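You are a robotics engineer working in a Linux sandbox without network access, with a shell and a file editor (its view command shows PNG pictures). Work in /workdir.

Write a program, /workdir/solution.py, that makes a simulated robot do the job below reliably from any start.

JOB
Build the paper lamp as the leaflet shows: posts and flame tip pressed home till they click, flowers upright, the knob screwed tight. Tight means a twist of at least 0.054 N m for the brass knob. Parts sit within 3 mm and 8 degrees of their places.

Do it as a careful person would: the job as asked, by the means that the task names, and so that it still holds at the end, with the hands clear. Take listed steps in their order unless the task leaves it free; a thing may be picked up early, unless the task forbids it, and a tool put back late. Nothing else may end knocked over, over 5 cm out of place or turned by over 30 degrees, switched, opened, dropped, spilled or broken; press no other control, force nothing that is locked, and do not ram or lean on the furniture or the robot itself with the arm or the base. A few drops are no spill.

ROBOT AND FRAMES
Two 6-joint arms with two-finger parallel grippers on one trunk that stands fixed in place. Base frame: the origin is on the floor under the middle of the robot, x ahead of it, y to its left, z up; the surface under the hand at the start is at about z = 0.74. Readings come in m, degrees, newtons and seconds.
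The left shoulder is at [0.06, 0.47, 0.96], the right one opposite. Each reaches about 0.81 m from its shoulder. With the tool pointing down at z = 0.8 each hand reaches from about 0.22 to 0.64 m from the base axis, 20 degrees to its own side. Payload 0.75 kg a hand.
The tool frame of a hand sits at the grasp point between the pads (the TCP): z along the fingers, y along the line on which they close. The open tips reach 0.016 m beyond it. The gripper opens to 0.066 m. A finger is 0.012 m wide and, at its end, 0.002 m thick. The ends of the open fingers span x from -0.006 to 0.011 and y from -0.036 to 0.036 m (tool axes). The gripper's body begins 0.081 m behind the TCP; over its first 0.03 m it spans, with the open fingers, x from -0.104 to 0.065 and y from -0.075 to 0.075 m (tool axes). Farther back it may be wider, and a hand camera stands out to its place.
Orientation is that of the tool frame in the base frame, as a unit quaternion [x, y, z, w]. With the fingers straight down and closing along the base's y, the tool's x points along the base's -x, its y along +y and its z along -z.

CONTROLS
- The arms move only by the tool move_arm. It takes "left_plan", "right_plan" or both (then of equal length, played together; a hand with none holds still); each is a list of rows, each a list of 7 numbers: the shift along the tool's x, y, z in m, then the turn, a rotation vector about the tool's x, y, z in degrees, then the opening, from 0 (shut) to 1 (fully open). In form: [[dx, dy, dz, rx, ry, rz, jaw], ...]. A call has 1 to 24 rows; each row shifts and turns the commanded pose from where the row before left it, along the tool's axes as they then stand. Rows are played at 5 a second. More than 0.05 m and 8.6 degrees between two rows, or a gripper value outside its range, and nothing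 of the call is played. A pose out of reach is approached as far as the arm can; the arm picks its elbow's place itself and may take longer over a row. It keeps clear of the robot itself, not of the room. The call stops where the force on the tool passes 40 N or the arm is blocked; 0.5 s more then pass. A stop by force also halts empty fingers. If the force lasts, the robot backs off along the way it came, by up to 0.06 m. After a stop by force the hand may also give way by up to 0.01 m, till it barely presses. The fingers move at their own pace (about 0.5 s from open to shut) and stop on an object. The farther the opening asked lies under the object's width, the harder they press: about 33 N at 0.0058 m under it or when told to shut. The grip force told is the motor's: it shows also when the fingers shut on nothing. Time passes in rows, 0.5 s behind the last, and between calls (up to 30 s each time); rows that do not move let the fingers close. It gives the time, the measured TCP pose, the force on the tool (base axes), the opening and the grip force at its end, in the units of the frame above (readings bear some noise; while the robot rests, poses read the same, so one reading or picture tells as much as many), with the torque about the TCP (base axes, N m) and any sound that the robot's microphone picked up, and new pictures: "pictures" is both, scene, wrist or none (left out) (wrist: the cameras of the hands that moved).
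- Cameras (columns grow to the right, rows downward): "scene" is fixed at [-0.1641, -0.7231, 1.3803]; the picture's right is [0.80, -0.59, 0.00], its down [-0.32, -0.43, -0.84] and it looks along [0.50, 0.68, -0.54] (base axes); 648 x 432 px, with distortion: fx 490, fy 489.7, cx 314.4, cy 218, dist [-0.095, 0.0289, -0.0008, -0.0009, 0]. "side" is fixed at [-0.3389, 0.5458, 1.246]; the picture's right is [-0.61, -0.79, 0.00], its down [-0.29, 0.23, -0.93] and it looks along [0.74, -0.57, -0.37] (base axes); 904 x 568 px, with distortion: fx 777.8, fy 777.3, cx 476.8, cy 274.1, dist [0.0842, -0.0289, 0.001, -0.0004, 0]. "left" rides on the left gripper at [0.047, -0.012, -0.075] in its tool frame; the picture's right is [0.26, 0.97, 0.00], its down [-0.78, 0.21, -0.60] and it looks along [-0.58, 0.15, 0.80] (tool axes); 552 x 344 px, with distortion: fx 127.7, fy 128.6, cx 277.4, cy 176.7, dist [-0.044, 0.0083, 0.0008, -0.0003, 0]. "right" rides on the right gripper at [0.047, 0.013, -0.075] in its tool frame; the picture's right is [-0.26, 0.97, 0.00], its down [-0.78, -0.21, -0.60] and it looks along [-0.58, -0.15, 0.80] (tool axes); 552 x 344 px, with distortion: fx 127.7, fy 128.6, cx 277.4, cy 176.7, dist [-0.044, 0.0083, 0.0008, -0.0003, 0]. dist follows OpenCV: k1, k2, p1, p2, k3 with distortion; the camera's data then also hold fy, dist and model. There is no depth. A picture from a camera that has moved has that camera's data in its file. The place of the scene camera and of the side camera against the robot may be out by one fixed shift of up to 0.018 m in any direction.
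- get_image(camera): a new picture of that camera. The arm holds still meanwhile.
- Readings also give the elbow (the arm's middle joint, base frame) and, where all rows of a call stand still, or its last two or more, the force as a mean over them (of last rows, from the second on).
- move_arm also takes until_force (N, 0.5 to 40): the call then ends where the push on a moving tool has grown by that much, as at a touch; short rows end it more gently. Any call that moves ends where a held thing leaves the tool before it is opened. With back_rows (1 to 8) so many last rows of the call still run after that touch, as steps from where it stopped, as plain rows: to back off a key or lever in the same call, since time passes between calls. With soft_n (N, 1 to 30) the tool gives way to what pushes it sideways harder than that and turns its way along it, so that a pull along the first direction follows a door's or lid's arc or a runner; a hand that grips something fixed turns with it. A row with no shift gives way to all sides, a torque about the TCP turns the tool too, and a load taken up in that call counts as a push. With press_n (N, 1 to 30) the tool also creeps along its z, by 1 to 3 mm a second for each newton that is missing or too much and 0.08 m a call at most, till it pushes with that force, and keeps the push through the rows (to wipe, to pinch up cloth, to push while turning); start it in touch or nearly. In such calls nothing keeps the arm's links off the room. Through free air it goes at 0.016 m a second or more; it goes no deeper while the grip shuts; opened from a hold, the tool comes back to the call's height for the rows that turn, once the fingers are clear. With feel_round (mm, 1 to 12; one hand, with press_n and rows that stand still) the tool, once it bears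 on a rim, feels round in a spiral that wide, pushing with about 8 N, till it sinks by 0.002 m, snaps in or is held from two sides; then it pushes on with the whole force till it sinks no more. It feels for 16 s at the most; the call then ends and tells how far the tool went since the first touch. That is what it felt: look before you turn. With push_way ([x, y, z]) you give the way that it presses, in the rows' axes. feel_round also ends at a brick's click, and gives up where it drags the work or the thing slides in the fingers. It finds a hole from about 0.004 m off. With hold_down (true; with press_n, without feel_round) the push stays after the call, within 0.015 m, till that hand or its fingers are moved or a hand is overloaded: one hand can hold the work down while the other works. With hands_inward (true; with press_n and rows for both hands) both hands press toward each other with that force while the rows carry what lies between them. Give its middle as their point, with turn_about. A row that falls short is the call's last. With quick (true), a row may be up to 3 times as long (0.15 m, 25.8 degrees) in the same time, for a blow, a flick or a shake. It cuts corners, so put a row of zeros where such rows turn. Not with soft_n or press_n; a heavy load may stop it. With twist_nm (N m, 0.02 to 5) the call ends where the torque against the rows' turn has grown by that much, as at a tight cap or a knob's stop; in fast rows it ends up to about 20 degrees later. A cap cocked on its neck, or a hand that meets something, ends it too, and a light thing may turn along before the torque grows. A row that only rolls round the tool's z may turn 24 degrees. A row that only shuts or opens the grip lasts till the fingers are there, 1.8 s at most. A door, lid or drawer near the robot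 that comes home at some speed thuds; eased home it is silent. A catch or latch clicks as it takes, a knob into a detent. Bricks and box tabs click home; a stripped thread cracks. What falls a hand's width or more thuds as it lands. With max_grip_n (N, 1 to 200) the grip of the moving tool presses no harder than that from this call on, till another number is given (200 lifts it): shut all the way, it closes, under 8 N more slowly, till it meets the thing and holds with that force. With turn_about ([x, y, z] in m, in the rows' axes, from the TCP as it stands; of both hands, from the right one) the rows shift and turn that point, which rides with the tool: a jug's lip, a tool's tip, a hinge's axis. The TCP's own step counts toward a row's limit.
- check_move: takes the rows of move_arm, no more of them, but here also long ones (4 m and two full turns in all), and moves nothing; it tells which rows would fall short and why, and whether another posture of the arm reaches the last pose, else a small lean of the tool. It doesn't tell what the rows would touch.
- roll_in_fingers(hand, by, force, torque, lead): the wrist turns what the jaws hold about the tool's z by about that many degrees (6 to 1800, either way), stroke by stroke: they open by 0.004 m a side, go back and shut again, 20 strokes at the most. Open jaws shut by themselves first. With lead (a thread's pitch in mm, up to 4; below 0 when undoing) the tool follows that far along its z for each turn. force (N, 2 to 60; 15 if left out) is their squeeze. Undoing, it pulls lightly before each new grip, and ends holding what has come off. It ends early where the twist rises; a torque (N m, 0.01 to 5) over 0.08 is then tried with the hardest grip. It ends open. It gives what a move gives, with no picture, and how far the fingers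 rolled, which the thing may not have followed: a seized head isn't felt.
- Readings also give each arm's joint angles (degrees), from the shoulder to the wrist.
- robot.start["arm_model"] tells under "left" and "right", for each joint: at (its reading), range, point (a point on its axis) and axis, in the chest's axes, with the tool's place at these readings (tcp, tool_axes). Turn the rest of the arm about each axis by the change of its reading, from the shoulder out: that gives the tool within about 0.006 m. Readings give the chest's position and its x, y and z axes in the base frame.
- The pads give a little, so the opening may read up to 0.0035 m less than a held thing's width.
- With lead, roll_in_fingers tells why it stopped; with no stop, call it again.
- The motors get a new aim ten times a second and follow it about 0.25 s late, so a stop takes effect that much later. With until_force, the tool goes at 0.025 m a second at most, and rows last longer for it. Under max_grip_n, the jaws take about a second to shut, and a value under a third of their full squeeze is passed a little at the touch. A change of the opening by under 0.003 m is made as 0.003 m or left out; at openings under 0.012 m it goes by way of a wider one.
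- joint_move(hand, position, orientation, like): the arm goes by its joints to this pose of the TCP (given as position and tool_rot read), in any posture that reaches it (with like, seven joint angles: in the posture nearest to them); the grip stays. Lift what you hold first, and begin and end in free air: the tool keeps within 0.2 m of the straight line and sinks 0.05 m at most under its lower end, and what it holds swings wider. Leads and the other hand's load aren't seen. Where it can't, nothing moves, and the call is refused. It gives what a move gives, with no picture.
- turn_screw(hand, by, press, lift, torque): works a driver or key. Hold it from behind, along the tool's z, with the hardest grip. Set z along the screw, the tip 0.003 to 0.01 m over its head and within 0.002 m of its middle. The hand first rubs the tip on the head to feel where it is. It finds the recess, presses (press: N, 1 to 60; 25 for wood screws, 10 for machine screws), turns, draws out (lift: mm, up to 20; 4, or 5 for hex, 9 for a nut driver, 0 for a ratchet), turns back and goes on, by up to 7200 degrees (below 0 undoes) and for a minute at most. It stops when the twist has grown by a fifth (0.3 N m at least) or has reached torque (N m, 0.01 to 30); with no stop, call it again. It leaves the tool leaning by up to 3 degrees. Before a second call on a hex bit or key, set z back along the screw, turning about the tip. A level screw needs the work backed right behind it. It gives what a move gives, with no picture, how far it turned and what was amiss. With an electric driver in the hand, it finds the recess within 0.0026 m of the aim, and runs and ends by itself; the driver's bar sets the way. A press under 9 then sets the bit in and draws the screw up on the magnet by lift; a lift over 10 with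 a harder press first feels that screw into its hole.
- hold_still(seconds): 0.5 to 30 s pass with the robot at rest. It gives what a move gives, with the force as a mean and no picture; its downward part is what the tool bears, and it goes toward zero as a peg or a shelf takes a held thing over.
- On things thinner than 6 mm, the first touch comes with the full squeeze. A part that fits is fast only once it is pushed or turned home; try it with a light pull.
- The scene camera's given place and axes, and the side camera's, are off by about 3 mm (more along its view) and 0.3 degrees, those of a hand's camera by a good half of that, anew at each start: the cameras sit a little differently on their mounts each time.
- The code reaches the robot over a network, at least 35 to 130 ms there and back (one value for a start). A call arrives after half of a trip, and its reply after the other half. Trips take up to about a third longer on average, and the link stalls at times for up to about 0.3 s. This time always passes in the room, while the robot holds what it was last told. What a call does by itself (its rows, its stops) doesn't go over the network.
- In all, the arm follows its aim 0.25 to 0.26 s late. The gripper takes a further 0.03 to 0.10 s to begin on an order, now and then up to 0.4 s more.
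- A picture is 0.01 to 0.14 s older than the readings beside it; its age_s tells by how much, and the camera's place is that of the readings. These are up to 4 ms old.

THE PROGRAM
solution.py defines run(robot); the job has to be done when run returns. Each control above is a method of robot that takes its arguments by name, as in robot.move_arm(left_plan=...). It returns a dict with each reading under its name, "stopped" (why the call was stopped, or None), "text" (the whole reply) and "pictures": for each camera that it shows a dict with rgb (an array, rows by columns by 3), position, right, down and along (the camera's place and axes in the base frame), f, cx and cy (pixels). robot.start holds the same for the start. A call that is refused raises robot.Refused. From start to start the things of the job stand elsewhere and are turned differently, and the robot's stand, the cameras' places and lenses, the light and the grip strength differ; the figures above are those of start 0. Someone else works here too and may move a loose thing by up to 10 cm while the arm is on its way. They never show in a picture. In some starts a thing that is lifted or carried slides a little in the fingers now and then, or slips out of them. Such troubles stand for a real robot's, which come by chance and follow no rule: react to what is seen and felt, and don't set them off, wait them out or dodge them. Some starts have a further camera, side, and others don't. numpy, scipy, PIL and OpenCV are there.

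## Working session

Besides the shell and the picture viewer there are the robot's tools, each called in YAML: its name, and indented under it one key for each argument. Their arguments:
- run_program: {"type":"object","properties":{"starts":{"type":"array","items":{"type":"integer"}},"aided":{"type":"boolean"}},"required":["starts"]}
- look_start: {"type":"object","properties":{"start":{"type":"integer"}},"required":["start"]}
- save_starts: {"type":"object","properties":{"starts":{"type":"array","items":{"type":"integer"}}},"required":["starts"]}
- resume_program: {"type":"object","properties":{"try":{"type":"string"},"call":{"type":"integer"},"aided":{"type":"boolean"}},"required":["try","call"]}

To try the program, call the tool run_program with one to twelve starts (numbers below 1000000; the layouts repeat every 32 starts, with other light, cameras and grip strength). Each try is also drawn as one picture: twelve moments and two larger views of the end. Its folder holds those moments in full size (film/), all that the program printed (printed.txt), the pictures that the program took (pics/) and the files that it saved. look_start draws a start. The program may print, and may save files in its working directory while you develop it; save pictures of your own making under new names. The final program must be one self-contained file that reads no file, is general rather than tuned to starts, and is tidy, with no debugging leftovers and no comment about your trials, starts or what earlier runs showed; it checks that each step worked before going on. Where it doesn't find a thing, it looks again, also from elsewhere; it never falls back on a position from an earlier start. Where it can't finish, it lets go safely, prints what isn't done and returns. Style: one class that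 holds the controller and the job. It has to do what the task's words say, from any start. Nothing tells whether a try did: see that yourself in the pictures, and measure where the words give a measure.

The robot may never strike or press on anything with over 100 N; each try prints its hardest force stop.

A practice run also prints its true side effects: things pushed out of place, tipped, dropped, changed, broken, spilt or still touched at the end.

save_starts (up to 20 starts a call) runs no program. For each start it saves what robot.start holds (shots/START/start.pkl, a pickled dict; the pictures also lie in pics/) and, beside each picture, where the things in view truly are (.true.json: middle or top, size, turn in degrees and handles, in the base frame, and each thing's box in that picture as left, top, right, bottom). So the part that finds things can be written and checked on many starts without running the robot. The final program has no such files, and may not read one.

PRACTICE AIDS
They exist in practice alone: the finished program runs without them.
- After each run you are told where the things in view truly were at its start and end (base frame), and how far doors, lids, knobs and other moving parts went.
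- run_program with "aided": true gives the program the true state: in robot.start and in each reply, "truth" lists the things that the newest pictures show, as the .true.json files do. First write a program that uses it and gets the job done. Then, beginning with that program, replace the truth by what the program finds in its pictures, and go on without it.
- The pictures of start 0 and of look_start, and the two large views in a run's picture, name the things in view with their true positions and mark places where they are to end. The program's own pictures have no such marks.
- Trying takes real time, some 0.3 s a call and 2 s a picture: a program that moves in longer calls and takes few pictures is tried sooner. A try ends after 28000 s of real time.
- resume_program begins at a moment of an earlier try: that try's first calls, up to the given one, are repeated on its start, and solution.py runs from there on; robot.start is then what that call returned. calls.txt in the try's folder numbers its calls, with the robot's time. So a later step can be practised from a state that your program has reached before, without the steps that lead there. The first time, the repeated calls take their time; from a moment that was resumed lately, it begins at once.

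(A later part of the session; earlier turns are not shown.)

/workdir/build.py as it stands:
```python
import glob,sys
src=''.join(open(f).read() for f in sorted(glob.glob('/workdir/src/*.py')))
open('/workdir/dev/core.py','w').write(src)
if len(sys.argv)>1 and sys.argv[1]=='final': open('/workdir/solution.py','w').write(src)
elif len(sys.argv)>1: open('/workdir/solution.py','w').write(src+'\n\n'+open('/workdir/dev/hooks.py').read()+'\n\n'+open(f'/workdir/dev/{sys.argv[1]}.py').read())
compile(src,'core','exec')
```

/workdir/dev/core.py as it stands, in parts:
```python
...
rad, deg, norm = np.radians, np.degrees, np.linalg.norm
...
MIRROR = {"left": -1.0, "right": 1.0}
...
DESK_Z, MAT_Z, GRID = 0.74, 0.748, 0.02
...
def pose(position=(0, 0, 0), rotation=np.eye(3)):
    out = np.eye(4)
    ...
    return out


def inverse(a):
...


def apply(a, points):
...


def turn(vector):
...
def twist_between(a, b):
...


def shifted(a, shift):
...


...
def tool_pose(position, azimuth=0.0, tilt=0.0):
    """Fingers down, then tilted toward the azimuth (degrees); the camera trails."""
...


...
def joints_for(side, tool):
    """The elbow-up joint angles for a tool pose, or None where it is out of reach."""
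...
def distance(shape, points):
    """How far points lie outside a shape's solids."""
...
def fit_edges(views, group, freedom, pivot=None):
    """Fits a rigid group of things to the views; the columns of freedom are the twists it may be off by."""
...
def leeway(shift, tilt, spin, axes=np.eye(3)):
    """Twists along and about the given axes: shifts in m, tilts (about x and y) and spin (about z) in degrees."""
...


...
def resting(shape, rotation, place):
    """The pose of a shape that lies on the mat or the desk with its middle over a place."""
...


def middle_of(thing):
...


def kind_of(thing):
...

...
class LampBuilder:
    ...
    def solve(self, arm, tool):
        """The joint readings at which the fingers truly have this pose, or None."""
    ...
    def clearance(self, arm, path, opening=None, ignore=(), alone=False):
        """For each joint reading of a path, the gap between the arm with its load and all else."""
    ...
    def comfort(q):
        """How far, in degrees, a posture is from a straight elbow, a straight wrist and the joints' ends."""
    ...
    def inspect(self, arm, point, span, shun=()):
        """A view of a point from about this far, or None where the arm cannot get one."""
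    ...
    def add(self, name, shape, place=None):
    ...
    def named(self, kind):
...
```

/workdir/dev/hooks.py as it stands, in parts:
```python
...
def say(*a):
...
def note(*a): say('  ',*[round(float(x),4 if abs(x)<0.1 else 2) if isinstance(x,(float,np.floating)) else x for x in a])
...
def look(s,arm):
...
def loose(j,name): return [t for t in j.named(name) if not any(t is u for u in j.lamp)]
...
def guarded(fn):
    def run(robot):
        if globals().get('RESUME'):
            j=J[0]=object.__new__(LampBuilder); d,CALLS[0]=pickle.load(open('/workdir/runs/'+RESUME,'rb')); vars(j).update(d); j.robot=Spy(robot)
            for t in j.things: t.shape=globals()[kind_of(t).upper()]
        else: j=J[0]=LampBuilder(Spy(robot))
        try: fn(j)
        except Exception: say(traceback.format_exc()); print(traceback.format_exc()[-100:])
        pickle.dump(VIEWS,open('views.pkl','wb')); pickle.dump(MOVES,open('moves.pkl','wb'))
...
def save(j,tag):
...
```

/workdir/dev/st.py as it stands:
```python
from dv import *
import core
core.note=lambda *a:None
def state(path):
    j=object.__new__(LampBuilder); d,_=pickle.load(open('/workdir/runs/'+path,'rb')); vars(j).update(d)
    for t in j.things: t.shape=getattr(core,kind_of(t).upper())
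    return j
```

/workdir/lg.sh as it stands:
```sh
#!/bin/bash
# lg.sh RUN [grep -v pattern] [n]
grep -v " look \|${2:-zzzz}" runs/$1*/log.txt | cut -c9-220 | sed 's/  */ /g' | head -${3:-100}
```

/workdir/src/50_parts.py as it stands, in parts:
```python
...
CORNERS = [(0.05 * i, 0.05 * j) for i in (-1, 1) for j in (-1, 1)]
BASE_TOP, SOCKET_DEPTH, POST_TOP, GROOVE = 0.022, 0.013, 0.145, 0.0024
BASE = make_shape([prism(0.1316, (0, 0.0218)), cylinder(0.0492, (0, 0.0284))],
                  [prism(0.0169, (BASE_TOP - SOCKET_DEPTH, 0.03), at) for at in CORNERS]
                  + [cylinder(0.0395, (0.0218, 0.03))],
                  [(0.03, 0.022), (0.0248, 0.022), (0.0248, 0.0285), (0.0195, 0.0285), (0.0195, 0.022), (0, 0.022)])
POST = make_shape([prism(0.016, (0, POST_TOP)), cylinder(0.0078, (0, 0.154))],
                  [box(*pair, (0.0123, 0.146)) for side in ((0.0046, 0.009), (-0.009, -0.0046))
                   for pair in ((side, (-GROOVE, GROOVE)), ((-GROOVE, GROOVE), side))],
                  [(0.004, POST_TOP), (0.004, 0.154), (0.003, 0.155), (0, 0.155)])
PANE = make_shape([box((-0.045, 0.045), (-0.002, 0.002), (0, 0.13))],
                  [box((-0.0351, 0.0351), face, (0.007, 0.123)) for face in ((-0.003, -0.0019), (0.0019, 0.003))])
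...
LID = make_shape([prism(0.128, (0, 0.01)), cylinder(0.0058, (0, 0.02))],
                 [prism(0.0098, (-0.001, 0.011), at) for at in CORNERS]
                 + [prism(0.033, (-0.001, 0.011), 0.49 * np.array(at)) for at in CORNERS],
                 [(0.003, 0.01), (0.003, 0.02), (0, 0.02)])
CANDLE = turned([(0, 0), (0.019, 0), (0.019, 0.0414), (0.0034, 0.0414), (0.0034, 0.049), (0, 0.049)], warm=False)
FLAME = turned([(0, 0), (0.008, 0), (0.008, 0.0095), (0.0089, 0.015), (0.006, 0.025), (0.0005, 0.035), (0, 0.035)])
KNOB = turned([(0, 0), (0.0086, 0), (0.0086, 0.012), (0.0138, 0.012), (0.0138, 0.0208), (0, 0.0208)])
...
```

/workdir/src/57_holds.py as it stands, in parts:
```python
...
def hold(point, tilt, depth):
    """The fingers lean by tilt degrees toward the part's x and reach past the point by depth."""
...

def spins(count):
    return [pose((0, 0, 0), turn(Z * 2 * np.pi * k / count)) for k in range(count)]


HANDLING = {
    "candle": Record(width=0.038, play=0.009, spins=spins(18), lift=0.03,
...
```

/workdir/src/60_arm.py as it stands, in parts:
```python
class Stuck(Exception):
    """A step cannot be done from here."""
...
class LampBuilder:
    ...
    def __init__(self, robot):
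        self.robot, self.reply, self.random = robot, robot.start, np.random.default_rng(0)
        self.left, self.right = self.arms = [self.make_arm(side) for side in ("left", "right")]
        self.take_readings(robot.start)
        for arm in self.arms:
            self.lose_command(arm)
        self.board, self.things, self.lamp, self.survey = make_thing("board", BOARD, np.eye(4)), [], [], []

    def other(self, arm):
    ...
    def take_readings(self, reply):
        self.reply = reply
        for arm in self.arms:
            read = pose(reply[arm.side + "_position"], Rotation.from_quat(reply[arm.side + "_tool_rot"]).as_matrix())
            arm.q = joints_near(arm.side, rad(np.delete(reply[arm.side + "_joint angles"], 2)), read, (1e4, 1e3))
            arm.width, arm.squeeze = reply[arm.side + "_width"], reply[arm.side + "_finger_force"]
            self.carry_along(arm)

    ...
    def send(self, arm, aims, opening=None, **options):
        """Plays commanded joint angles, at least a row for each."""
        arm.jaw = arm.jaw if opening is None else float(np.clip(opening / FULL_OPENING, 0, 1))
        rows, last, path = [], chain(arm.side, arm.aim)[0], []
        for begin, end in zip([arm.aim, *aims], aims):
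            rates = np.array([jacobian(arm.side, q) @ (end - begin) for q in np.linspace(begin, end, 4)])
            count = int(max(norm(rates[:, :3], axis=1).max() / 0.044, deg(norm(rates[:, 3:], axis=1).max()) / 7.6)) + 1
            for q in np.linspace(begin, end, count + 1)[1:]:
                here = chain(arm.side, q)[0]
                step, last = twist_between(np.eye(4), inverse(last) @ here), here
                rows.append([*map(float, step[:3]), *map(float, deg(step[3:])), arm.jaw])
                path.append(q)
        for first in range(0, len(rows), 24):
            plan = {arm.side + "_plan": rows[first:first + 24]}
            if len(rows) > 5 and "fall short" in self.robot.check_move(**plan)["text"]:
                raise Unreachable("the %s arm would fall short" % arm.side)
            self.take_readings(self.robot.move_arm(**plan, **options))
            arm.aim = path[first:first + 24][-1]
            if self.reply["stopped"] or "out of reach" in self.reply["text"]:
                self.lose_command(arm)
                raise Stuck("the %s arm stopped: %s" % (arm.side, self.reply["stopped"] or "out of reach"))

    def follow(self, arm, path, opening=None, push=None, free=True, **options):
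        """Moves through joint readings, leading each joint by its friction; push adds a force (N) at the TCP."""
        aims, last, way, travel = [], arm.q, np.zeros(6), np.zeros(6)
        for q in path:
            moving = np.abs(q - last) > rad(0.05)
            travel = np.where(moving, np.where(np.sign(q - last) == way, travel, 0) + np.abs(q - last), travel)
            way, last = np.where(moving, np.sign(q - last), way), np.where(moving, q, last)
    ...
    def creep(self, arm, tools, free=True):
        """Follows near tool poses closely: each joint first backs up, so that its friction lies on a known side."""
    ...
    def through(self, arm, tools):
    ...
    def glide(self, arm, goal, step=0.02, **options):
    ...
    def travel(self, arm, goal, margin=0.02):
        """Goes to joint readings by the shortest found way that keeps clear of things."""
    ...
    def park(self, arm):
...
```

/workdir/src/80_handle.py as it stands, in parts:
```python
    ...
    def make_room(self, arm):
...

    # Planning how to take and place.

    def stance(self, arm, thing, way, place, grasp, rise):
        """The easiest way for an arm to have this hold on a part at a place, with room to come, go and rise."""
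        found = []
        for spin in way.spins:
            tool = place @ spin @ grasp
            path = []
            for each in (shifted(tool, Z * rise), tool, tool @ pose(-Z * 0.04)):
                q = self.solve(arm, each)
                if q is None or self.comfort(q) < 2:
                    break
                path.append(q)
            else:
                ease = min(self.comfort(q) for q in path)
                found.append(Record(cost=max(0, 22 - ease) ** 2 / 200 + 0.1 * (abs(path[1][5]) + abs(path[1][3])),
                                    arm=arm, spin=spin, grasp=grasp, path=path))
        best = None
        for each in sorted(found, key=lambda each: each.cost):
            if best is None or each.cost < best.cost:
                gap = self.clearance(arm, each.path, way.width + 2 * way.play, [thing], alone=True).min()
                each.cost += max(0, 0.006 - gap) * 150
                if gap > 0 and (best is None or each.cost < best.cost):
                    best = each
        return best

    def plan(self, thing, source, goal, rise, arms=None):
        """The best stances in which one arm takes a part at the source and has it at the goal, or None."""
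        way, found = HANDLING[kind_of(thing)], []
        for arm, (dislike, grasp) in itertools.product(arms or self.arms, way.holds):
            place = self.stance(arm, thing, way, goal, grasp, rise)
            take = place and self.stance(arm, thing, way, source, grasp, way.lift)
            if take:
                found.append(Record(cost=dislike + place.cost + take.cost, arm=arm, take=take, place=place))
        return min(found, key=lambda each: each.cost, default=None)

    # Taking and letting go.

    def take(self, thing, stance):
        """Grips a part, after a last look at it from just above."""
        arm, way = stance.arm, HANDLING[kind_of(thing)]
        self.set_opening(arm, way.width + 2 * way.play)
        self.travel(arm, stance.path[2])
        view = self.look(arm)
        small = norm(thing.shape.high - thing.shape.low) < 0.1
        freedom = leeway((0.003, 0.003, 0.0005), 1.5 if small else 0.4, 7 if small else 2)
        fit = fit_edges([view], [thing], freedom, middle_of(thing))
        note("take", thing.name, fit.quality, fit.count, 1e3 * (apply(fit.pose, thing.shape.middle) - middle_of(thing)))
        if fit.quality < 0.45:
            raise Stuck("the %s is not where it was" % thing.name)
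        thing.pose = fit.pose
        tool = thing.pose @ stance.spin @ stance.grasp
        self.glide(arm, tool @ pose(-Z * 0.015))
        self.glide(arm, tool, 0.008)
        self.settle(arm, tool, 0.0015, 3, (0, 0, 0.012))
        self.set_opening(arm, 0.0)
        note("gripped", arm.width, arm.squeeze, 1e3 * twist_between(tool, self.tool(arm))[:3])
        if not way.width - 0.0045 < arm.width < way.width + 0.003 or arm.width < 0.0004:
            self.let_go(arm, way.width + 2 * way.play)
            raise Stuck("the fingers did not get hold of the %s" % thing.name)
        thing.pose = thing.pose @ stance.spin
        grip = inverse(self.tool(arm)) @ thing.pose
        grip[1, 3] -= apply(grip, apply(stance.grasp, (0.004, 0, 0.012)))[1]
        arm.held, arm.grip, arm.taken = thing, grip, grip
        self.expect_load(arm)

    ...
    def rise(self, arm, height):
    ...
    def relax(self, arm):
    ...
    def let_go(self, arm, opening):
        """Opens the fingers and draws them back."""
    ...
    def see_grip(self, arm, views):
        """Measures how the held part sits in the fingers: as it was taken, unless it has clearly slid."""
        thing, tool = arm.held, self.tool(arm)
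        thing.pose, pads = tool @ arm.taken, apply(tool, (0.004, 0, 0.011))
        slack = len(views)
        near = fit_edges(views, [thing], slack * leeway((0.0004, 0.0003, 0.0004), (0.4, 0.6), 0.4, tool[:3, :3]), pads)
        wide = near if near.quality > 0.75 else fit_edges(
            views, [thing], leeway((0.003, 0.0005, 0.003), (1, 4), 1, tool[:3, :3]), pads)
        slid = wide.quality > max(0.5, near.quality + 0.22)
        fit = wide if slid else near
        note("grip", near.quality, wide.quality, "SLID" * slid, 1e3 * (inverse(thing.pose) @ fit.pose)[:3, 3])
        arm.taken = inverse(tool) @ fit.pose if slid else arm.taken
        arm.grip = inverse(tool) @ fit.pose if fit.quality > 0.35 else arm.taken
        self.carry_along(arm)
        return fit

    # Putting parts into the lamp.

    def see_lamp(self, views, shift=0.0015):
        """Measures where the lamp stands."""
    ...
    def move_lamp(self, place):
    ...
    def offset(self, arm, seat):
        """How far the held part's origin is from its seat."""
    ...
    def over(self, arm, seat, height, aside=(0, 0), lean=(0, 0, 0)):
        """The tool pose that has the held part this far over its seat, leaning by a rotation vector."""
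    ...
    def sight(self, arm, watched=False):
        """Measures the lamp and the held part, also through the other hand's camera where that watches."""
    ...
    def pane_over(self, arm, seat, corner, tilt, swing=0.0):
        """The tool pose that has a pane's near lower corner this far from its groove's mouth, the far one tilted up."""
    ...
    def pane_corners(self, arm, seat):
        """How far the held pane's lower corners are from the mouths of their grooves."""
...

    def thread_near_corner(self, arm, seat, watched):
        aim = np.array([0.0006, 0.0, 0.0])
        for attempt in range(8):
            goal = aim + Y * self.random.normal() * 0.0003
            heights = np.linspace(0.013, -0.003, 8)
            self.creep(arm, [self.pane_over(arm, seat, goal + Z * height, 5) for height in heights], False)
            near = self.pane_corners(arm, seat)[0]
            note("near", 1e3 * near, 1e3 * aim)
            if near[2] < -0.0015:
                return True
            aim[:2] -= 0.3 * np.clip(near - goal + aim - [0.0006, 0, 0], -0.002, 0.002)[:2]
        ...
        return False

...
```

View /workdir/pics/a.png

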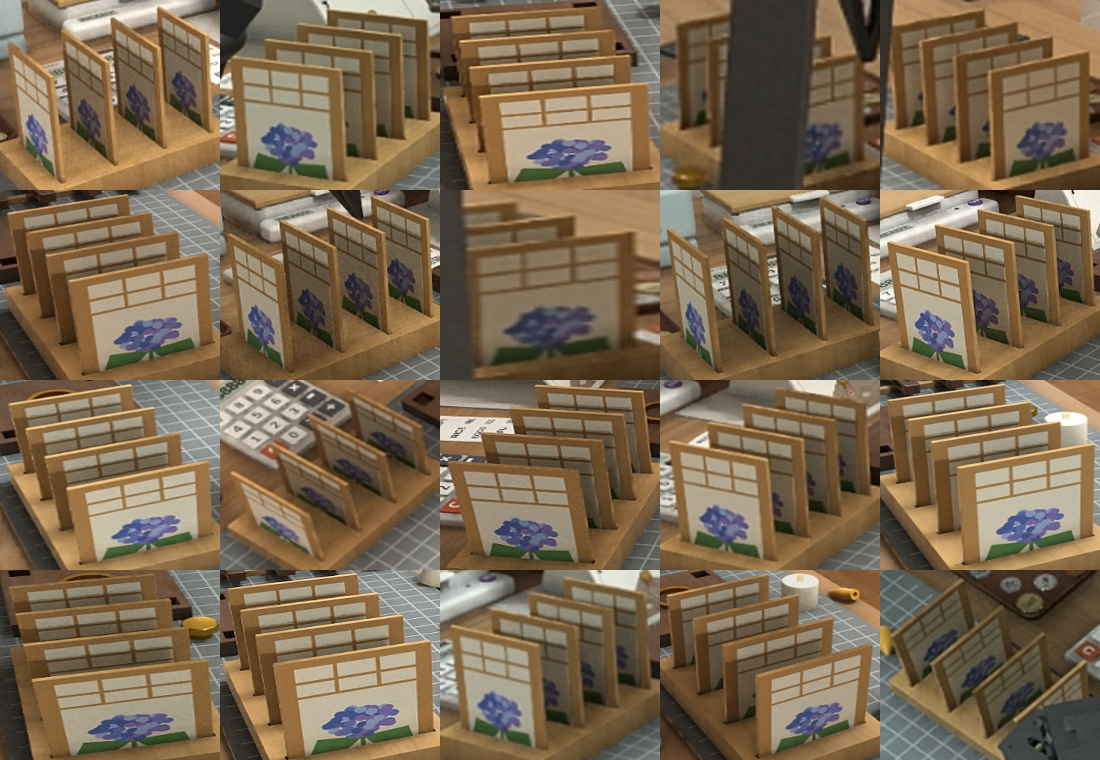

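```bash
cd /workdir && cp -r src old/src_ctx5 && python3 - <<'E'
import re
def sub(f,a,b,n=1):
    s=open(f).read(); assert s.count(a)>=1,(f,a); open(f,'w').write(s.replace(a,b) if n==0 else s.replace(a,b,n))
s=open('src/57_holds.py').read()
s=s[:s.index('HANDLING = {')]+'''def handling(width, play, count, holds, lift=0.03, **seating):
    """A way to hold a part: its width there, the room for each open finger, how many turns of it are alike."""
    spins = [pose((0, 0, 0), turn(Z * 2 * np.pi * k / count)) for k in range(count)]
    return Record(width=width, opening=width + 2 * play, spins=spins, holds=holds, lift=lift, **seating)


# A part meets the rim of its seat at one height over its place, is inside at another, and is let go by a third.
HANDLING = {
    "candle": handling(0.038, 0.009, 18, [(abs(t - 35) / 30, hold((0, 0, 0.027), t, 0.009)) for t in (0, 15, 30, 45, 60)],
                       rim=0.0065, inside=0.0035, free=0.0, lean=4, lead=0.0012),
    "flame": handling(0.017, 0.006, 18,
                      [(abs(t - 52) / 20, hold((0, 0, 0.012), t, 0.0045)) for t in (30, 45, 55, 65, 75, 88)],
                      rim=0.0085, inside=0.0073, free=0.0, lean=0, lead=0.0),
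    "post": handling(0.016, 0.006, 4, [(abs(t - 55) / 20, hold((0, 0, 0.07), t, 0.005)) for t in (45, 55, 65, 75, 90)],
                     rim=SOCKET_DEPTH, inside=SOCKET_DEPTH - 0.003, free=0.0, lean=6, lead=0.0017),
    "pane": handling(0.004, 0.007, 2,
                     [(abs(t - 25) / 20, hold((-0.015, 0, 0.124), t, 0.005)) for t in (10, 22, 33, 45, 60)], 0.04,
                     rim=0.132, free=0.025),
    "lid": handling(0.016, 0.005, 4, [(abs(t - 15) / 20, hold((-0.024, 0, 0.0065), t, 0.003)) for t in (0, 15, 30, 45)],
                    rim=0.01, inside=0.006, free=0.0, lean=0, lead=0.0),
    "knob": handling(0.028, 0.007, 18, [(t / 30, hold((0, 0, 0.016), t, 0.007)) for t in (0, 20, 35, 50, 65)],
                     rim=0.01, inside=0.008, free=0.0, lean=0, lead=0.0)}
PRESSING = {
    "post": handling(0.008, 0.009, 4, [(t / 30, hold((0, 0, POST_TOP + 0.0045 + t / 13000), t, 0)) for t in range(0, 76, 15)]),
    "flame": handling(0.014, 0.006, 18, [(t / 30, hold((0, 0, 0.024), t, 0.003)) for t in range(0, 76, 15)])}
PASSING = handling(0.004, 0.007, 2, [(0, hold((-0.031, 0, 0.123), 60, 0.005)), (0.5, hold((-0.039, 0, 0.11), 80, 0.005))], 0.04)
DRAGGING = handling(0.016, 0.006, 4, [(abs(t - 50) / 30, hold((0, 0, 0.03 + t / 2500), t, 0.005)) for t in (45, 55, 65, 75)])
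SEATS = {"candle": [pose(Z * BASE_TOP)],
         "flame": [pose(Z * (BASE_TOP + 0.0418))],
         "post": [pose([*CORNERS[k], BASE_TOP - SOCKET_DEPTH]) for k in (0, 3, 2, 1)],
         "pane": [pose((0, 0, 0), turn(Z * rad(a))) @ pose([0, 0.05, BASE_TOP]) for a in (0, 270, 180, 90)],
         "lid": [pose(Z * 0.154)],
         "knob": [pose(Z * 0.164)]}
'''
s=s.replace('''def spins(count):
    return [pose((0, 0, 0), turn(Z * 2 * np.pi * k / count)) for k in range(count)]


''','')
open('src/57_holds.py','w').write(s)

s=open('src/80_handle.py').read()
a=s.index('    # Planning how to take and place.'); b=s.index('    # Taking and letting go.')
s=s[:a]+'''    # Planning how to take and place.

    def stance(self, arm, thing, way, place, grasp, rise):
        """The easiest way for an arm to have this hold on a part at a place, with room to come, go and rise."""
        found = []
        for spin in way.spins:
            tool = place @ spin @ grasp
            path = []
            for each in (shifted(tool, Z * rise), tool, tool @ pose(-Z * 0.04)):
                q = self.solve(arm, each)
                if q is None or self.comfort(q) < 2:
                    break
                path.append(q)
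            else:
                ease = min(self.comfort(q) for q in path)
                found.append(Record(cost=max(0, 22 - ease) ** 2 / 200 + 0.1 * (abs(path[1][5]) + abs(path[1][3])),
                                    arm=arm, way=way, spin=spin, grasp=grasp, path=path))
        best = None
        for each in sorted(found, key=lambda each: each.cost):
            if best is None or each.cost < best.cost:
                gap = self.clearance(arm, each.path, way.opening, [thing], alone=True).min()
                each.cost += max(0, 0.006 - gap) * 150
                if gap > 0 and (best is None or each.cost < best.cost):
                    best = each
        return best

    def stances(self, thing, way, place, rise):
        """The stances of both arms for each hold, best first."""
        found = []
        for arm, (dislike, grasp) in itertools.product(self.arms, way.holds):
            stance = self.stance(arm, thing, way, place, grasp, rise)
            if stance:
                stance.cost += dislike / 2
                found.append(stance)
        return sorted(found, key=lambda each: each.cost)

    @staticmethod
    def pair(takes, places):
        """The best stances in which one arm both takes a part and places it, or None."""
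        pairs = [Record(cost=take.cost + place.cost, take=take, place=place) for take in takes for place in places
                 if take.arm is place.arm and take.grasp is place.grasp]
        return min(pairs, key=lambda each: each.cost, default=None)

    def at_seat(self, thing, seat):
        way = HANDLING[kind_of(thing)]
        return self.stances(thing, way, shifted(self.lamp[0].pose @ seat, Z * way.free), way.rim + 0.02 - way.free)

    def at_rest(self, thing, place=None):
        way = HANDLING[kind_of(thing)]
        return self.stances(thing, way, thing.pose if place is None else place, way.lift)

'''+s[b:]
s=s.replace("arm, way = stance.arm, HANDLING[kind_of(thing)]","arm, way = stance.arm, stance.way").replace("way.width + 2 * way.play","way.opening")
s=s.replace("""        arm.taken = inverse(tool) @ fit.pose if slid else arm.taken
        arm.grip = inverse(tool) @ fit.pose if fit.quality > 0.35 else arm.taken
""","""        arm.grip = inverse(tool) @ fit.pose if fit.quality > 0.35 else arm.taken
        arm.taken = arm.grip if slid or len(views) > 1 else arm.taken
""")
open('src/80_handle.py','w').write(s)
E
cat > dev/syn.py <<'E'
from st import *
def synth(bx,by,lamp=(0,0),stage='posts',yaw=0):
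    j=state('021_start14/state_pane0.pkl')
    for a in j.arms:
        a.errors=np.r_[np.zeros(12),-bx,-by,0]; a.anchor=None; a.eye=a.mount.copy(); a.held=None; a.width=.066; a.jaw=1
        a.q=joints_for(a.side,tool_pose([0.24,-0.42*MIRROR[a.side],1.06]))
    j.things=[]; base=j.add('base',BASE,pose([*lamp,MAT_Z],turn(Z*rad(yaw)))); base.seat,base.ground,j.lamp=np.eye(4),MAT_Z,[base]
    for k in range(4):
        j.add('pane %d'%k,PANE,pose([0.015,0.135+0.048*k,0.75])); j.add('post %d'%k,POST,pose([-0.125+0.048*k,-0.1122,0.766],turn(X*np.pi/2)))
    for n,s in (('lid',LID),('candle',CANDLE),('flame',FLAME),('knob',KNOB)): j.add(n,s)
    return j
def mount(j,th,seat): th.seat=seat; j.lamp.append(th); j.move_lamp(j.lamp[0].pose)
def tilt(s): return round(deg(np.arccos(-s.grasp[2,2])))
def tag(s): return '%s%02d:%.1f'%(s.arm.side[0].upper(),tilt(s),s.cost) if s else '   --  '
def best(st,arm): return next((s for s in st if s.arm is arm),None)
E
cat > dev/t50.py <<'E'
from syn import *
t0=time.time()
for bx in (.42,.47,.52,.57):
  for by in (-.15,-.05,.05):
    for lamp in ((0,0),(-.08,-.035),(-.08,-.07)):
        j=synth(bx,by,lamp); out=[]
        for k in ('candle','flame'): mount(j,j.named(k)[0],SEATS[k][0])
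        for seat in SEATS['post']:
            ps=[(j.pair(j.at_rest(t),j.at_seat(t,seat)),t) for t in j.named('post') if not any(t is u for u in j.lamp)][:1]
            p,t=ps[0]; out.append(tag(p and p.place)); mount(j,t,seat)
        out.append('|')
        for seat,t in zip(SEATS['pane'],j.named('pane')):
            st=j.at_seat(t,seat); out+= [tag(best(st,j.left))+'/'+tag(best(st,j.right))]
        out.append('|'); t=j.named('lid')[0]; out.append(tag(best(j.at_seat(t,SEATS['lid'][0]),j.right))); mount(j,t,SEATS['lid'][0])
        st=j.at_seat(j.named('knob')[0],SEATS['knob'][0]); out+=[tag(best(st,j.left))+'/'+tag(best(st,j.right))]
        print(bx,'%5.2f'%by,'%5.2f'%lamp[1],*out)
    j=synth(bx,by); print('     rack',*[tag(best(st,j.left))+'/'+tag(best(st,j.right))+'/'+tag(best(j.stances(t,PASSING,t.pose,.04),j.left)) for t in j.named('pane') for st in [j.at_rest(t)]])
print(time.time()-t0)
E
python3 build.py && cd dev && python3 t50.py
```

```text
0.42 -0.15  0.00 R55:0.4 R45:0.5 R45:0.6 R55:0.4 |    --  /R22:0.2    --  /R22:0.2    --  /R22:0.2 L60:1.1/R22:0.2 | R15:0.1 L50:1.0/R00:0.0
0.42 -0.15 -0.04 R55:0.8 R55:0.4 R55:0.4 R45:1.0 |    --  /R22:0.2 L60:2.7/R22:0.2    --  /R22:0.2 L45:1.5/R22:0.2 | R15:0.1 L50:1.0/R00:0.0
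0.42 -0.15 -0.07 R55:0.9 R55:0.4 R55:0.4 R45:1.0 |    --  /R22:0.2    --  /R22:0.3    --  /R22:0.2 L60:1.5/R22:0.2 | R15:0.1 L65:2.8/R00:0.0
     rack L22:0.3/R22:0.2/L60:0.3 L22:0.2/R33:0.4/L60:0.3 L22:0.2/R60:2.1/L60:0.4 L22:0.2/   --  /L60:0.4
0.42 -0.05  0.00 R55:0.4 R45:0.5 R45:0.5 R55:0.3 | L33:0.7/R33:0.7 L60:1.2/R33:0.4    --  /R22:0.2 L33:0.3/R22:0.2 | R15:0.1 L35:0.6/R20:0.4
0.42 -0.05 -0.04 R55:0.5 R55:0.3 R55:0.4 R45:1.0 | L45:0.7/R22:0.2 L45:0.7/R22:0.2    --  /R22:0.2 L33:0.3/R22:0.2 | R15:0.1 L35:0.6/R00:0.0
0.42 -0.05 -0.07 R55:0.7 R55:0.4 R55:0.4 R45:1.0 | L60:1.2/R22:0.2 L60:1.2/R22:0.2    --  /R22:0.2 L33:0.3/R22:0.2 | R15:0.1 L35:0.6/R00:0.0
     rack L22:0.2/R60:2.3/L60:0.4 L22:0.2/   --  /L60:0.4 L22:0.2/   --  /L60:0.4 L22:0.2/   --  /L60:0.4
0.42  0.05  0.00 R55:0.3 R45:2.0 R45:0.5 R55:2.2 | L22:0.2/   --   L33:0.4/R60:1.2 L33:0.7/R33:0.7 L22:0.2/R33:0.3 | R30:0.5 L20:0.4/R35:0.6
0.42  0.05 -0.04 R55:0.4 R55:0.3 R55:0.4 R45:1.0 | L22:0.2/R60:1.2 L22:0.2/R33:0.3 L45:0.7/R22:0.2 L22:0.2/R22:0.2 | R15:0.1 L00:0.0/R20:0.3
0.42  0.05 -0.07 R55:0.4 R55:0.3 R55:0.4 R45:1.0 | L22:0.2/R33:0.6 L33:0.3/R22:0.2 L60:1.2/R22:0.2 L22:0.2/R22:0.2 | R15:0.1 L20:0.3/R00:0.0
     rack L22:0.2/   --  /L60:0.4 L22:0.2/   --  /L60:0.4 L22:0.2/   --  /L60:1.0 L22:0.2/   --  /L60:2.0
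0.47 -0.15  0.00 R55:0.4 R45:0.5 R45:0.5 R55:0.4 |    --  /R22:0.2    --  /R33:0.4    --  /R22:0.2 L60:1.5/R22:0.2 | R15:0.1 L65:1.8/R00:0.0
0.47 -0.15 -0.04 R55:0.4 R55:0.4 R55:0.4 R55:0.4 |    --  /R22:0.2    --  /R22:0.2    --  /R22:0.2 L60:1.2/R22:0.2 | R15:0.1 L50:1.5/R00:0.0
0.47 -0.15 -0.07 R55:0.4 R55:0.4 R55:0.4 R55:0.4 |    --  /R22:0.2    --  /R22:0.3    --  /R22:0.2    --  /R22:0.2 | R15:0.1 L65:2.2/R00:0.0
     rack L33:0.5/R22:0.4/L60:0.3 L22:0.2/R45:1.0/L60:0.3 L22:0.2/   --  /L60:0.4 L22:0.2/   --  /L60:0.4
0.47 -0.05  0.00 R55:0.4 R45:0.9 R45:0.5 R55:0.3 | L45:0.8/R45:0.8 L60:2.2/R45:0.7    --  /R22:0.2 L45:0.7/R22:0.2 | R15:0.1 L35:0.6/R20:0.4
0.47 -0.05 -0.04 R55:0.4 R55:0.3 R55:0.4 R55:0.3 | L45:0.8/R22:0.2 L60:1.2/R22:0.2    --  /R22:0.2 L33:0.3/R22:0.2 | R15:0.1 L35:0.6/R00:0.0
0.47 -0.05 -0.07 R55:0.4 R55:0.3 R55:0.4 R55:0.4 | L60:1.6/R22:0.2 L60:1.2/R22:0.2    --  /R22:0.2 L45:0.7/R22:0.2 | R15:0.1 L35:0.8/R00:0.0
     rack L22:0.2/   --  /L60:0.4 L22:0.2/   --  /L60:0.4 L22:0.2/   --  /L60:0.4 L22:0.2/   --  /L60:0.4
0.47  0.05  0.00 R55:0.3    --   R45:0.9    --   | L22:0.2/   --   L45:0.7/R60:2.2 L45:0.8/R45:0.8 L22:0.2/R45:0.7 | R45:0.9 L20:0.4/R35:0.6
0.47  0.05 -0.04 R55:0.3 R55:0.4 R55:0.3 R55:0.6 | L22:0.2/R60:1.3 L33:0.4/R33:0.5 L45:0.8/R22:0.2 L22:0.2/R22:0.2 | R15:0.1 L20:0.4/R20:0.3
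0.47  0.05 -0.07 R55:0.4 R55:0.3 R55:0.4 R55:0.3 | L22:0.2/R45:0.7 L45:0.7/R33:0.4 L60:1.6/R22:0.2 L22:0.2/R22:0.2 | R15:0.1 L20:0.3/R20:0.4
     rack L22:0.2/   --  /L60:0.4 L22:0.2/   --  /L60:0.4 L22:0.2/   --  /L60:0.5 L22:0.2/   --  /L60:1.0
0.52 -0.15  0.00 R55:0.4 R55:0.9 R45:0.5 R55:0.4 |    --  /R33:0.4    --  /R45:0.9    --  /R22:0.2    --  /R22:0.2 | R15:0.1    --  /R20:0.3
0.52 -0.15 -0.04 R55:0.4 R55:0.3 R55:0.3 R55:0.4 |    --  /R22:0.2    --  /R22:0.2    --  /R22:0.2 L60:2.7/R22:0.2 | R15:0.1 L65:2.1/R00:0.0
0.52 -0.15 -0.07 R55:0.4 R55:0.3 R55:0.3 R55:0.4 |    --  /R22:0.2    --  /R22:0.3    --  /R22:0.2    --  /R22:0.3 | R15:0.1    --  /R00:0.0
     rack L45:1.2/R33:0.7/L60:0.5 L33:0.4/R60:1.9/L60:0.3 L22:0.2/   --  /L60:0.3 L22:0.2/   --  /L60:0.4
0.52 -0.05  0.00 R55:0.3 R55:2.2 R45:0.8 R55:0.4 | L60:1.2/R60:1.2    --  /R60:1.6    --  /R33:0.4 L60:1.2/R33:0.4 | R30:0.5 L50:1.0/R35:0.6
0.52 -0.05 -0.04 R55:0.4 R55:0.3 R55:0.3 R55:0.3 | L60:1.2/R33:0.4 L60:1.9/R33:0.4    --  /R22:0.2 L45:0.7/R22:0.2 | R15:0.1 L35:0.7/R00:0.2
0.52 -0.05 -0.07 R55:0.4 R55:0.3 R55:0.3 R55:0.4 |    --  /R22:0.2    --  /R22:0.2    --  /R22:0.2 L60:1.2/R22:0.2 | R15:0.1 L50:1.0/R00:0.0
     rack L22:0.2/   --  /L60:0.3 L22:0.2/   --  /L60:0.4 L22:0.2/   --  /L60:0.4 L22:0.2/   --  /L60:0.4
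0.52  0.05  0.00 R55:0.3    --      --      --   | L33:0.4/   --   L60:1.6/   --   L60:1.2/R60:1.2 L33:0.4/R60:1.2 | R45:1.6 L35:0.6/R50:1.0
0.52  0.05 -0.04 R55:0.3 R55:1.0 R55:0.3 R55:0.9 | L22:0.2/R60:2.8 L45:0.7/R45:1.0 L60:1.2/R33:0.4 L22:0.2/R33:0.3 | R15:0.5 L20:0.4/R20:0.4
0.52  0.05 -0.07 R55:0.4 R55:0.6 R55:0.3 R55:0.4 | L33:0.4/R60:1.2 L60:1.2/R45:0.7    --  /R22:0.2 L33:0.3/R22:0.2 | R15:0.1 L20:0.6/R20:0.4
     rack L22:0.2/   --  /L60:0.4 L22:0.2/   --  /L60:0.4 L22:0.2/   --  /L60:0.5 L22:0.1/   --  /L60:0.6
0.57 -0.15  0.00 R55:0.3 R55:1.0 R45:1.3 R55:0.3 |    --  /R45:0.7    --  /   --      --  /R22:0.2    --  /R33:0.4 | R15:0.1    --  /R20:0.4
0.57 -0.15 -0.04 R55:0.4 R55:0.3 R55:0.3 R55:0.4 |    --  /R22:0.2    --  /R33:0.4    --  /R22:0.2    --  /R22:0.2 | R15:0.1    --  /R00:0.0
0.57 -0.15 -0.07 R55:0.4 R55:0.3 R55:0.3 R55:0.4 |    --  /R22:0.2    --  /R22:0.3    --  /R22:0.2    --  /R22:0.3 | R15:0.1    --  /R00:0.0
     rack L60:2.5/R45:1.4/L60:1.2 L45:1.0/   --  /L60:0.4 L33:0.4/   --  /L60:0.3 L22:0.2/   --  /L60:0.4
0.57 -0.05  0.00 R55:0.3    --      --   R55:0.7 | L60:2.7/R60:2.7    --  /   --      --  /R45:0.7 L60:2.2/R45:0.7 | R45:1.0 L50:1.2/R35:0.6
0.57 -0.05 -0.04 R55:0.4 R55:0.5 R55:0.3 R55:0.3 | L60:1.6/R45:0.7    --  /R45:0.8    --  /R22:0.2 L60:1.2/R22:0.2 | R15:0.1 L50:1.0/R20:0.3
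0.57 -0.05 -0.07 R55:0.4 R55:0.3 R55:0.3 R55:0.3 |    --  /R33:0.4    --  /R45:0.7    --  /R22:0.2 L60:1.2/R22:0.2 | R15:0.1 L50:1.3/R20:0.3
     rack L33:0.4/   --  /L60:0.3 L22:0.2/   --  /L60:0.4 L22:0.2/   --  /L60:0.4 L22:0.2/   --  /L60:0.4
0.57  0.05  0.00 R55:0.7    --      --      --   | L45:0.7/   --      --  /   --   L60:2.7/R60:2.7 L45:0.7/R60:2.2 |    --   L35:0.6/R50:1.2
0.57  0.05 -0.04 R55:0.3    --   R55:0.7 R55:1.5 | L33:0.4/   --   L60:1.2/R60:1.9 L60:1.6/R45:0.7 L33:0.4/R33:0.5 | R30:0.6 L35:0.6/R35:0.6
0.57  0.05 -0.07 R55:0.3 R55:1.8 R55:0.4 R55:0.6 | L45:0.7/R60:1.3 L60:2.3/R60:1.2    --  /R33:0.4 L45:0.7/R33:0.4 | R30:0.5 L35:0.6/R35:0.6
     rack L22:0.2/   --  /L60:0.4 L22:0.2/   --  /L60:0.4 L22:0.1/   --  /L60:0.6 L22:0.1/   --  /L60:1.0
22.126991987228394
```

```bash
cd /workdir && python3 - <<'E'
def sub(f,a,b):
    s=open(f).read(); assert s.count(a)==1,(f,a,s.count(a)); open(f,'w').write(s.replace(a,b))
sub('src/57_holds.py','for t in (10, 22, 33, 45, 60)]','for t in (22, 33, 45, 60)]')
sub('src/57_holds.py','''PASSING = handling(0.004, 0.007, 2, [(0, hold((-0.031, 0, 0.123), 60, 0.005)), (0.5, hold((-0.039, 0, 0.11), 80, 0.005))], 0.04)
''','''PASSING = {
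    "post": handling(0.016, 0.006, 4, [(0, hold((0, 0, 0.12), 60, 0.005)), (0.5, hold((0, 0, 0.12), 80, 0.005))]),
    "pane": handling(0.004, 0.007, 2, [(0, hold((-0.031, 0, 0.123), 60, 0.005)), (1, hold((-0.039, 0, 0.11), 80, 0.005))], 0.04)}
''')
sub('src/60_arm.py','''        self.robot, self.reply, self.random = robot, robot.start, np.random.default_rng(0)
''','''        self.robot, self.reply, self.random, self.clicks = robot, robot.start, np.random.default_rng(0), 0
''')
sub('src/60_arm.py','''        self.reply = reply
''','''        self.reply = reply
        self.clicks += any(line.startswith("heard") and ("snap" in line or "click" in line)
                           for line in reply["text"].splitlines())
''')
sub('src/60_arm.py','''                raise Stuck("the %s arm stopped: %s" % (arm.side, self.reply["stopped"] or "out of reach"))
''','''                raise Stuck("the %s arm stopped: %s" % (arm.side, self.reply["stopped"] or "out of reach"))
            if self.emptied(arm):
                raise Stuck("the %s has slipped out of the fingers" % arm.held.name)

    @staticmethod
    def emptied(arm):
        return arm.held is not None and arm.width < 0.4 * arm.gauge
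''')
s=open('src/80_handle.py').read()
a=s.index('    # Taking and letting go.'); b=s.index('    # Putting parts into the lamp.')
part1=s[:a]
part2=s[a:b]; part3=s[b:]
part1+='''    def route(self, thing, seat):
        """The best way to bring a part to its seat, with one hand or from hand to hand, or None."""
        places, passing = self.at_seat(thing, seat), PASSING.get(kind_of(thing))
        routes = [self.pair(self.at_rest(thing), places)]
        for take in self.stances(thing, passing, thing.pose, passing.lift) if passing else []:
            routes += [Record(cost=take.cost + place.cost + 0.7, take=take, place=place)
                       for place in places if place.arm is not take.arm]
        return min(filter(None, routes), key=lambda each: each.cost, default=None)

    def gap_round(self, thing, place):
        """The gap that a part at this place would leave to the others, the rack and the rails."""
        others = [other for other in (self.board, *self.things) if other.pose is not None and other is not thing]
        points = apply(place, thing.shape.skin)
        return min(distance(other.shape, apply(inverse(other.pose), points)).min() for other in others)

    def free_places(self, thing):
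        """Poses in which a part can be put down on the mat, clear of all else."""
        rests = [turn(Z * rad(a)) @ turn(X * np.pi / 2) for a in (0, 180)] if kind_of(thing) == "post" else [np.eye(3)]
        places = [resting(thing.shape, rest, np.array([x, y])) for rest in rests
                  for x in (-0.125, -0.075) for y in np.arange(-0.38, 0.39, 0.04)]
        return [place for place in places if self.gap_round(thing, place) > 0.025]

'''
part2=part2.replace("        arm.held, arm.grip, arm.taken = thing, grip, grip\n","        arm.held, arm.grip, arm.taken, arm.gauge = thing, grip, grip, arm.width\n")
part2+='''    def pick_up(self, thing, stance):
        self.make_room(stance.arm)
        self.take(thing, stance)
        self.rise(stance.arm, stance.way.lift)
        self.see_grip(stance.arm, [self.look(stance.arm)])

    def hand_over(self, giver, stance):
        """The giver shows its part upright in front of the robot, and the other hand takes it from the far side."""
        thing, taker = giver.held, stance.arm
        meeting = pose(giver.errors[12:] + [0.27, 0, 0.94], turn(Z * MIRROR[giver.side] * np.pi / 2))
        self.park(taker)
        self.travel(giver, self.through(giver, [meeting @ inverse(giver.grip)])[0])
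        self.see_grip(giver, [self.look(giver)])
        spin = pose((0, 0, 0), turn(Z * np.pi))
        path = self.through(taker, [thing.pose @ spin @ stance.grasp @ pose(-Z * 0.04)]) * 3
        giver.held = None
        try:
            self.take(thing, Record(arm=taker, way=stance.way, spin=spin, grasp=stance.grasp, path=path))
        except Stuck:
            giver.held = thing
            raise
        self.let_go(giver, stance.way.opening)
        self.park(giver)
        self.see_grip(taker, [self.look(taker)])

    def put_down(self, arm, place):
        """Sets the held part down gently."""
        way = HANDLING[kind_of(arm.held)]
        self.travel(arm, self.through(arm, [shifted(place, Z * way.lift) @ inverse(arm.grip)])[0])
        self.see_grip(arm, [self.look(arm)])
        self.glide(arm, shifted(place, Z * 0.008) @ inverse(arm.grip), 0.008)
        self.creep(arm, [shifted(place, Z * height) @ inverse(arm.grip) for height in np.linspace(0.008, -0.002, 5)], False)
        self.let_go(arm, way.opening)

'''
a=part3.index('    def thread_near_corner')
part3=part3[:a]+'''    def thread_near_corner(self, arm, seat):
        """Dips the tilted pane's near corner into its groove; True where it has sunk in."""
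        middle = np.array([0.0006, 0.0, 0.0])
        aim = middle.copy()
        for _ in range(5):
            stray = Y * self.random.normal() * 0.0003
            heights = np.linspace(0.013, -0.003, 8)
            self.creep(arm, [self.pane_over(arm, seat, aim + stray + Z * height, 5) for height in heights], False)
            near = self.pane_corners(arm, seat)[0]
            note("near", 1e3 * near, 1e3 * aim)
            if near[2] < -0.0015:
                return True
            aim[:2] -= 0.3 * np.clip(near - stray - middle, -0.002, 0.002)[:2]
            self.glide(arm, self.pane_over(arm, seat, aim + Z * 0.014, 5), 0.006, free=False)
        return False

    def thread_far_corner(self, arm, seat):
        """Levels the pane about its near corner; True where the far one has sunk into its groove as well."""
        for attempt in range(6):
            swing = self.random.normal() * min(attempt, 3) * 0.15
            self.glide(arm, self.pane_over(arm, seat, [0.0005, 0, -0.005], 5, swing), 0.003, free=False)
            if self.pane_corners(arm, seat)[0, 2] > -0.0025:
                return False
            tools = [self.pane_over(arm, seat, [-0.0005, 0, -0.005], tilt, swing) for tilt in np.linspace(5, 1, 6)]
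            self.creep(arm, tools, False)
            note("far", 1e3 * self.pane_corners(arm, seat).ravel(), swing)
            if self.pane_corners(arm, seat)[1, 2] < -0.0018:
                return True
        return False

    def seen_in_grooves(self, arm, seat, count):
        """Whether both cameras show so many of the pane's lower corners in their grooves."""
        self.sight(arm, True)
        corners = self.pane_corners(arm, seat)[:count]
        note("corners", 1e3 * corners.ravel())
        return (np.abs(corners[:, :2]) < 0.0024).all() and (corners[:, 2] < -0.001).all()

    def thread(self, arm, seat):
        """Threads a pane into both grooves while the other hand's camera watches, and lets it down."""
        way, watcher = HANDLING["pane"], self.other(arm)
        if not self.inspect(watcher, apply(self.lamp[0].pose @ seat, Z * way.rim), 0.12):
            raise Stuck("the other hand cannot watch the pane")
        for _ in range(6):
            for _ in range(2):
                self.creep(arm, [self.pane_over(arm, seat, Z * height, 5) for height in np.linspace(0.02, 0.014, 4)])
            self.sight(arm, True)
            if (self.thread_near_corner(arm, seat) and self.seen_in_grooves(arm, seat, 1)
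                    and self.thread_far_corner(arm, seat) and self.seen_in_grooves(arm, seat, 2)):
                break
            self.glide(arm, shifted(self.tool(arm), Z * 0.02), 0.004, free=False)
        else:
            raise Stuck("the pane does not find its grooves")
        self.park(watcher)
        heights = np.arange(0.001, way.free + 0.001, 0.002)
        gaps = self.clearance(arm, self.through(arm, [self.over(arm, seat, height) for height in heights]), way.opening)
        last = min(heights[gaps > 0.001], default=way.free)
        for height in (0.12, 0.102, 0.07, 0.035, last):
            self.glide(arm, self.over(arm, seat, height), 0.005, free=False)
            note("down", 1e3 * self.offset(arm, seat), 1e3 * height)
            if self.height(arm, seat) > height + 0.006:
                raise Stuck("the pane jams in its grooves")

    def press(self, arm, goal, most, travel):
        """Pushes down toward a tool pose, ever harder, until it clicks or the hand slides on too far."""
        clicks = self.clicks
        for force in range(4, most, 3):
            here = self.tool(arm)
            self.follow(arm, self.through(arm, [shifted(goal, Z * (here[2, 3] - goal[2, 3]))]), push=-Z * force)
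            note("press", force, 1e3 * (self.tool(arm)[:3, 3] - goal[:3, 3]), self.reply[arm.side + "_contact_force"])
            if self.clicks > clicks or self.tool(arm)[2, 3] < goal[2, 3] - travel:
                break
        self.relax(arm)

    def approach(self, arm, seat):
        """Carries the held part to just over its seat; gives the seat turned as the part will sit in it."""
        thing, way = arm.held, HANDLING[kind_of(arm.held)]
        place = shifted(self.lamp[0].pose @ seat, Z * way.free)
        stance = self.stance(arm, thing, way, place, inverse(arm.grip), way.rim + 0.02 - way.free)
        if stance is None:
            raise Stuck("the %s cannot be put in as it is held" % thing.name)
        self.make_room(arm)
        self.travel(arm, stance.path[0])
        self.sight(arm)
        return seat @ stance.spin

    def misfit(self, arm, thing, seat):
        """Looks at a part that was let go in its seat; gives its fit, with how far it is off."""
        thing.pose = self.lamp[0].pose @ seat
        top = apply(thing.pose, Z * thing.shape.high[2])
        views = [self.look(arm)]
        views += filter(None, [self.inspect(arm, top, 0.13, views)])
        self.see_lamp(views)
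        thing.pose = self.lamp[0].pose @ seat
        spin = 2 * (len(HANDLING[kind_of(thing)].spins) < 5)
        fit = fit_edges(views, [thing], leeway((0.001, 0.001, 0.004), 1.5, spin), middle_of(thing))
        fit.off = twist_between(thing.pose, fit.pose)
        note("misfit", thing.name, fit.quality, fit.count, 1e3 * fit.off[:3], deg(fit.off[3:]), fit.sigma)
        return fit

    def adopt(self, thing, seat):
        """From now on the part moves with the lamp."""
        thing.seat = seat
        self.lamp.append(thing)
        self.move_lamp(self.lamp[0].pose)
'''
open('src/80_handle.py','w').write(part1+part2)
open('src/82_insert.py','w').write(part3)
s=open('dev/hooks.py').read()
s=s.replace("            for t in j.things: t.shape","            j.clicks=getattr(j,'clicks',0)\n            for t in j.things: t.shape")
open('dev/hooks.py','w').write(s)
E
cat > dev/e11.py <<'E'
RESUME='021_start14/state_pane0.pkl'
@guarded
def run(j):
    for k,seat in enumerate(SEATS['pane'][1:]):
        rs=[(j.route(t,seat),t) for t in loose(j,'pane')]; r,th=min([e for e in rs if e[0]],key=lambda e:e[0].cost)
        say('route',th.name,round(r.cost,2),r.take.arm.side,r.place.arm.side,deg(np.arccos(-r.take.grasp[2,2])),deg(np.arccos(-r.place.grasp[2,2])))
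        j.pick_up(th,r.take); arm=r.place.arm
        if arm is not r.take.arm: j.hand_over(r.take.arm,r.place)
        seat=j.approach(arm,seat); j.thread(arm,seat); j.let_go(arm,HANDLING['pane'].opening)
        j.misfit(arm,th,seat); j.adopt(th,seat); save(j,'pane%d'%(k+1))
E
python3 build.py e11
```

```text
(no output)
```

resume_program:
  try: "021_start14"
  call: 453

```text
start 14: the program ran to its end; ended at 505 s after 9 calls; force stops 0; side effects: an pane2 is still touched; picture: runs/022_start14/film.png
truly, at the start (base frame, m): battery candle middle [0.31, 0.079, 0.773], turned 41.0 degrees; paper pane middle [0.435, 0.135, 0.815], turned 0.0 degrees; paper pane middle [0.435, 0.183, 0.815], turned 0.0 degrees; paper pane middle [0.435, 0.231, 0.815], turned 0.0 degrees; paper pane middle [0.435, 0.279, 0.815], turned 0.0 degrees; lattice lid middle [0.429, -0.436, 0.758], turned 9.0 degrees; flame tip middle [0.339, 0.252, 0.757], turned -89.0 degrees; grooved post middle [0.295, -0.189, 0.766], turned -149.0 degrees; grooved post middle [0.343, -0.189, 0.766], turned -149.0 degrees; grooved post middle [0.391, -0.189, 0.766], turned -149.0 degrees; grooved post middle [0.439, -0.189, 0.766], turned -149.0 degrees; brass knob middle [0.317, 0.0, 0.759], turned 122.0 degrees; wind-up radio crank middle [0.44, 0.553, 0.839], turned to -0.0 degrees (shut 0.0, open 360.0); lamp base middle [0.42, 0.0, 0.762], turned -90.0 degrees; fifty yen coin middle [0.555, 0.348, 0.745], turned -31.0 degrees; fifty yen coin middle [0.561, 0.312, 0.745], turned 141.0 degrees
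truly, at the end (base frame, m): battery candle middle [0.421, 0.002, 0.795], turned 84.0 degrees; paper pane middle [0.42, 0.052, 0.835], turned 1.0 degrees; paper pane middle [0.435, 0.184, 0.856], turned 0.0 degrees; paper pane middle [0.435, 0.231, 0.815], turned 0.0 degrees; paper pane middle [0.435, 0.279, 0.815], turned 0.0 degrees; lattice lid middle [0.429, -0.436, 0.758], turned 9.0 degrees; flame tip middle [0.421, 0.002, 0.829], turned -153.0 degrees; grooved post middle [0.371, -0.049, 0.834], turned 3.0 degrees; grooved post middle [0.47, 0.053, 0.834], turned 91.0 degrees; grooved post middle [0.471, -0.047, 0.834], turned 90.0 degrees; grooved post middle [0.37, 0.051, 0.834], turned 2.0 degrees; brass knob middle [0.317, 0.0, 0.759], turned 122.0 degrees; calculator clear button middle [0.541, 0.19, 0.756], slid to -0.0 (shut 0.0, open 0.002); calculator zero button middle [0.541, 0.163, 0.756], slid to -0.0 (shut 0.0, open 0.002); calculator equals button middle [0.541, 0.136, 0.756], slid to -0.0 (shut 0.0, open 0.002); calculator plus button middle [0.541, 0.109, 0.756], slid to -0.0 (shut 0.0, open 0.002)
truly, parts that move: wind-up radio crank turns from 0 (shut) to 360 (open) degrees: -0 at the start, -0 to -0 on the way, -0 at the end; calculator plus button slides from 0 (shut) to 2 (open) mm: -0 at the start, -0 to -0 on the way, -0 at the end; calculator minus button slides from 0 (shut) to 2 (open) mm: -0 at the start, -0 to -0 on the way, -0 at the end; washers drawer slides from 0 (shut) to 95 (open) mm: 0 at the start, 0 to 0 on the way, 0 at the end; calculator equals button slides from 0 (shut) to 2 (open) mm: -0 at the start, -0 to -0 on the way, -0 at the end; calculator clear button slides from 0 (shut) to 2 (open) mm: -0 at the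 start, -0 to -0 on the way, -0 at the end; calculator zero button slides from 0 (shut) to 2 (open) mm: -0 at the start, -0 to -0 on the way, -0 at the end
 be put in as it is held" % thing.name)
<run_path>.Stuck: the pane 1 cannot be put in as it is held
```

```bash
cd /workdir && ./lg.sh 022
```

```text
#453] route pane 1 1.52 left left 45.0 45.0
#457] take pane 1 0.89 372 [ 0.22 0.06 -0.02]
#460] gripped 0.0024 24.8 [ 0.23 0.08 0.19]
#462] grip 0.8 0.8 [ 0.51 -0.91 0.05]
#462] Traceback (most recent call last):
solution.py", line 1650, in run
 fn(j)
 ~~^^^
solution.py", line 1672, in run
=j.approach(arm,seat); j.thread(arm,seat); j.let_go(arm,HANDLING['pane'].opening)
solution.py", line 1546, in approach
e Stuck("the %s cannot be put in as it is held" % thing.name)
h>.Stuck: the pane 1 cannot be put in as it is held
```

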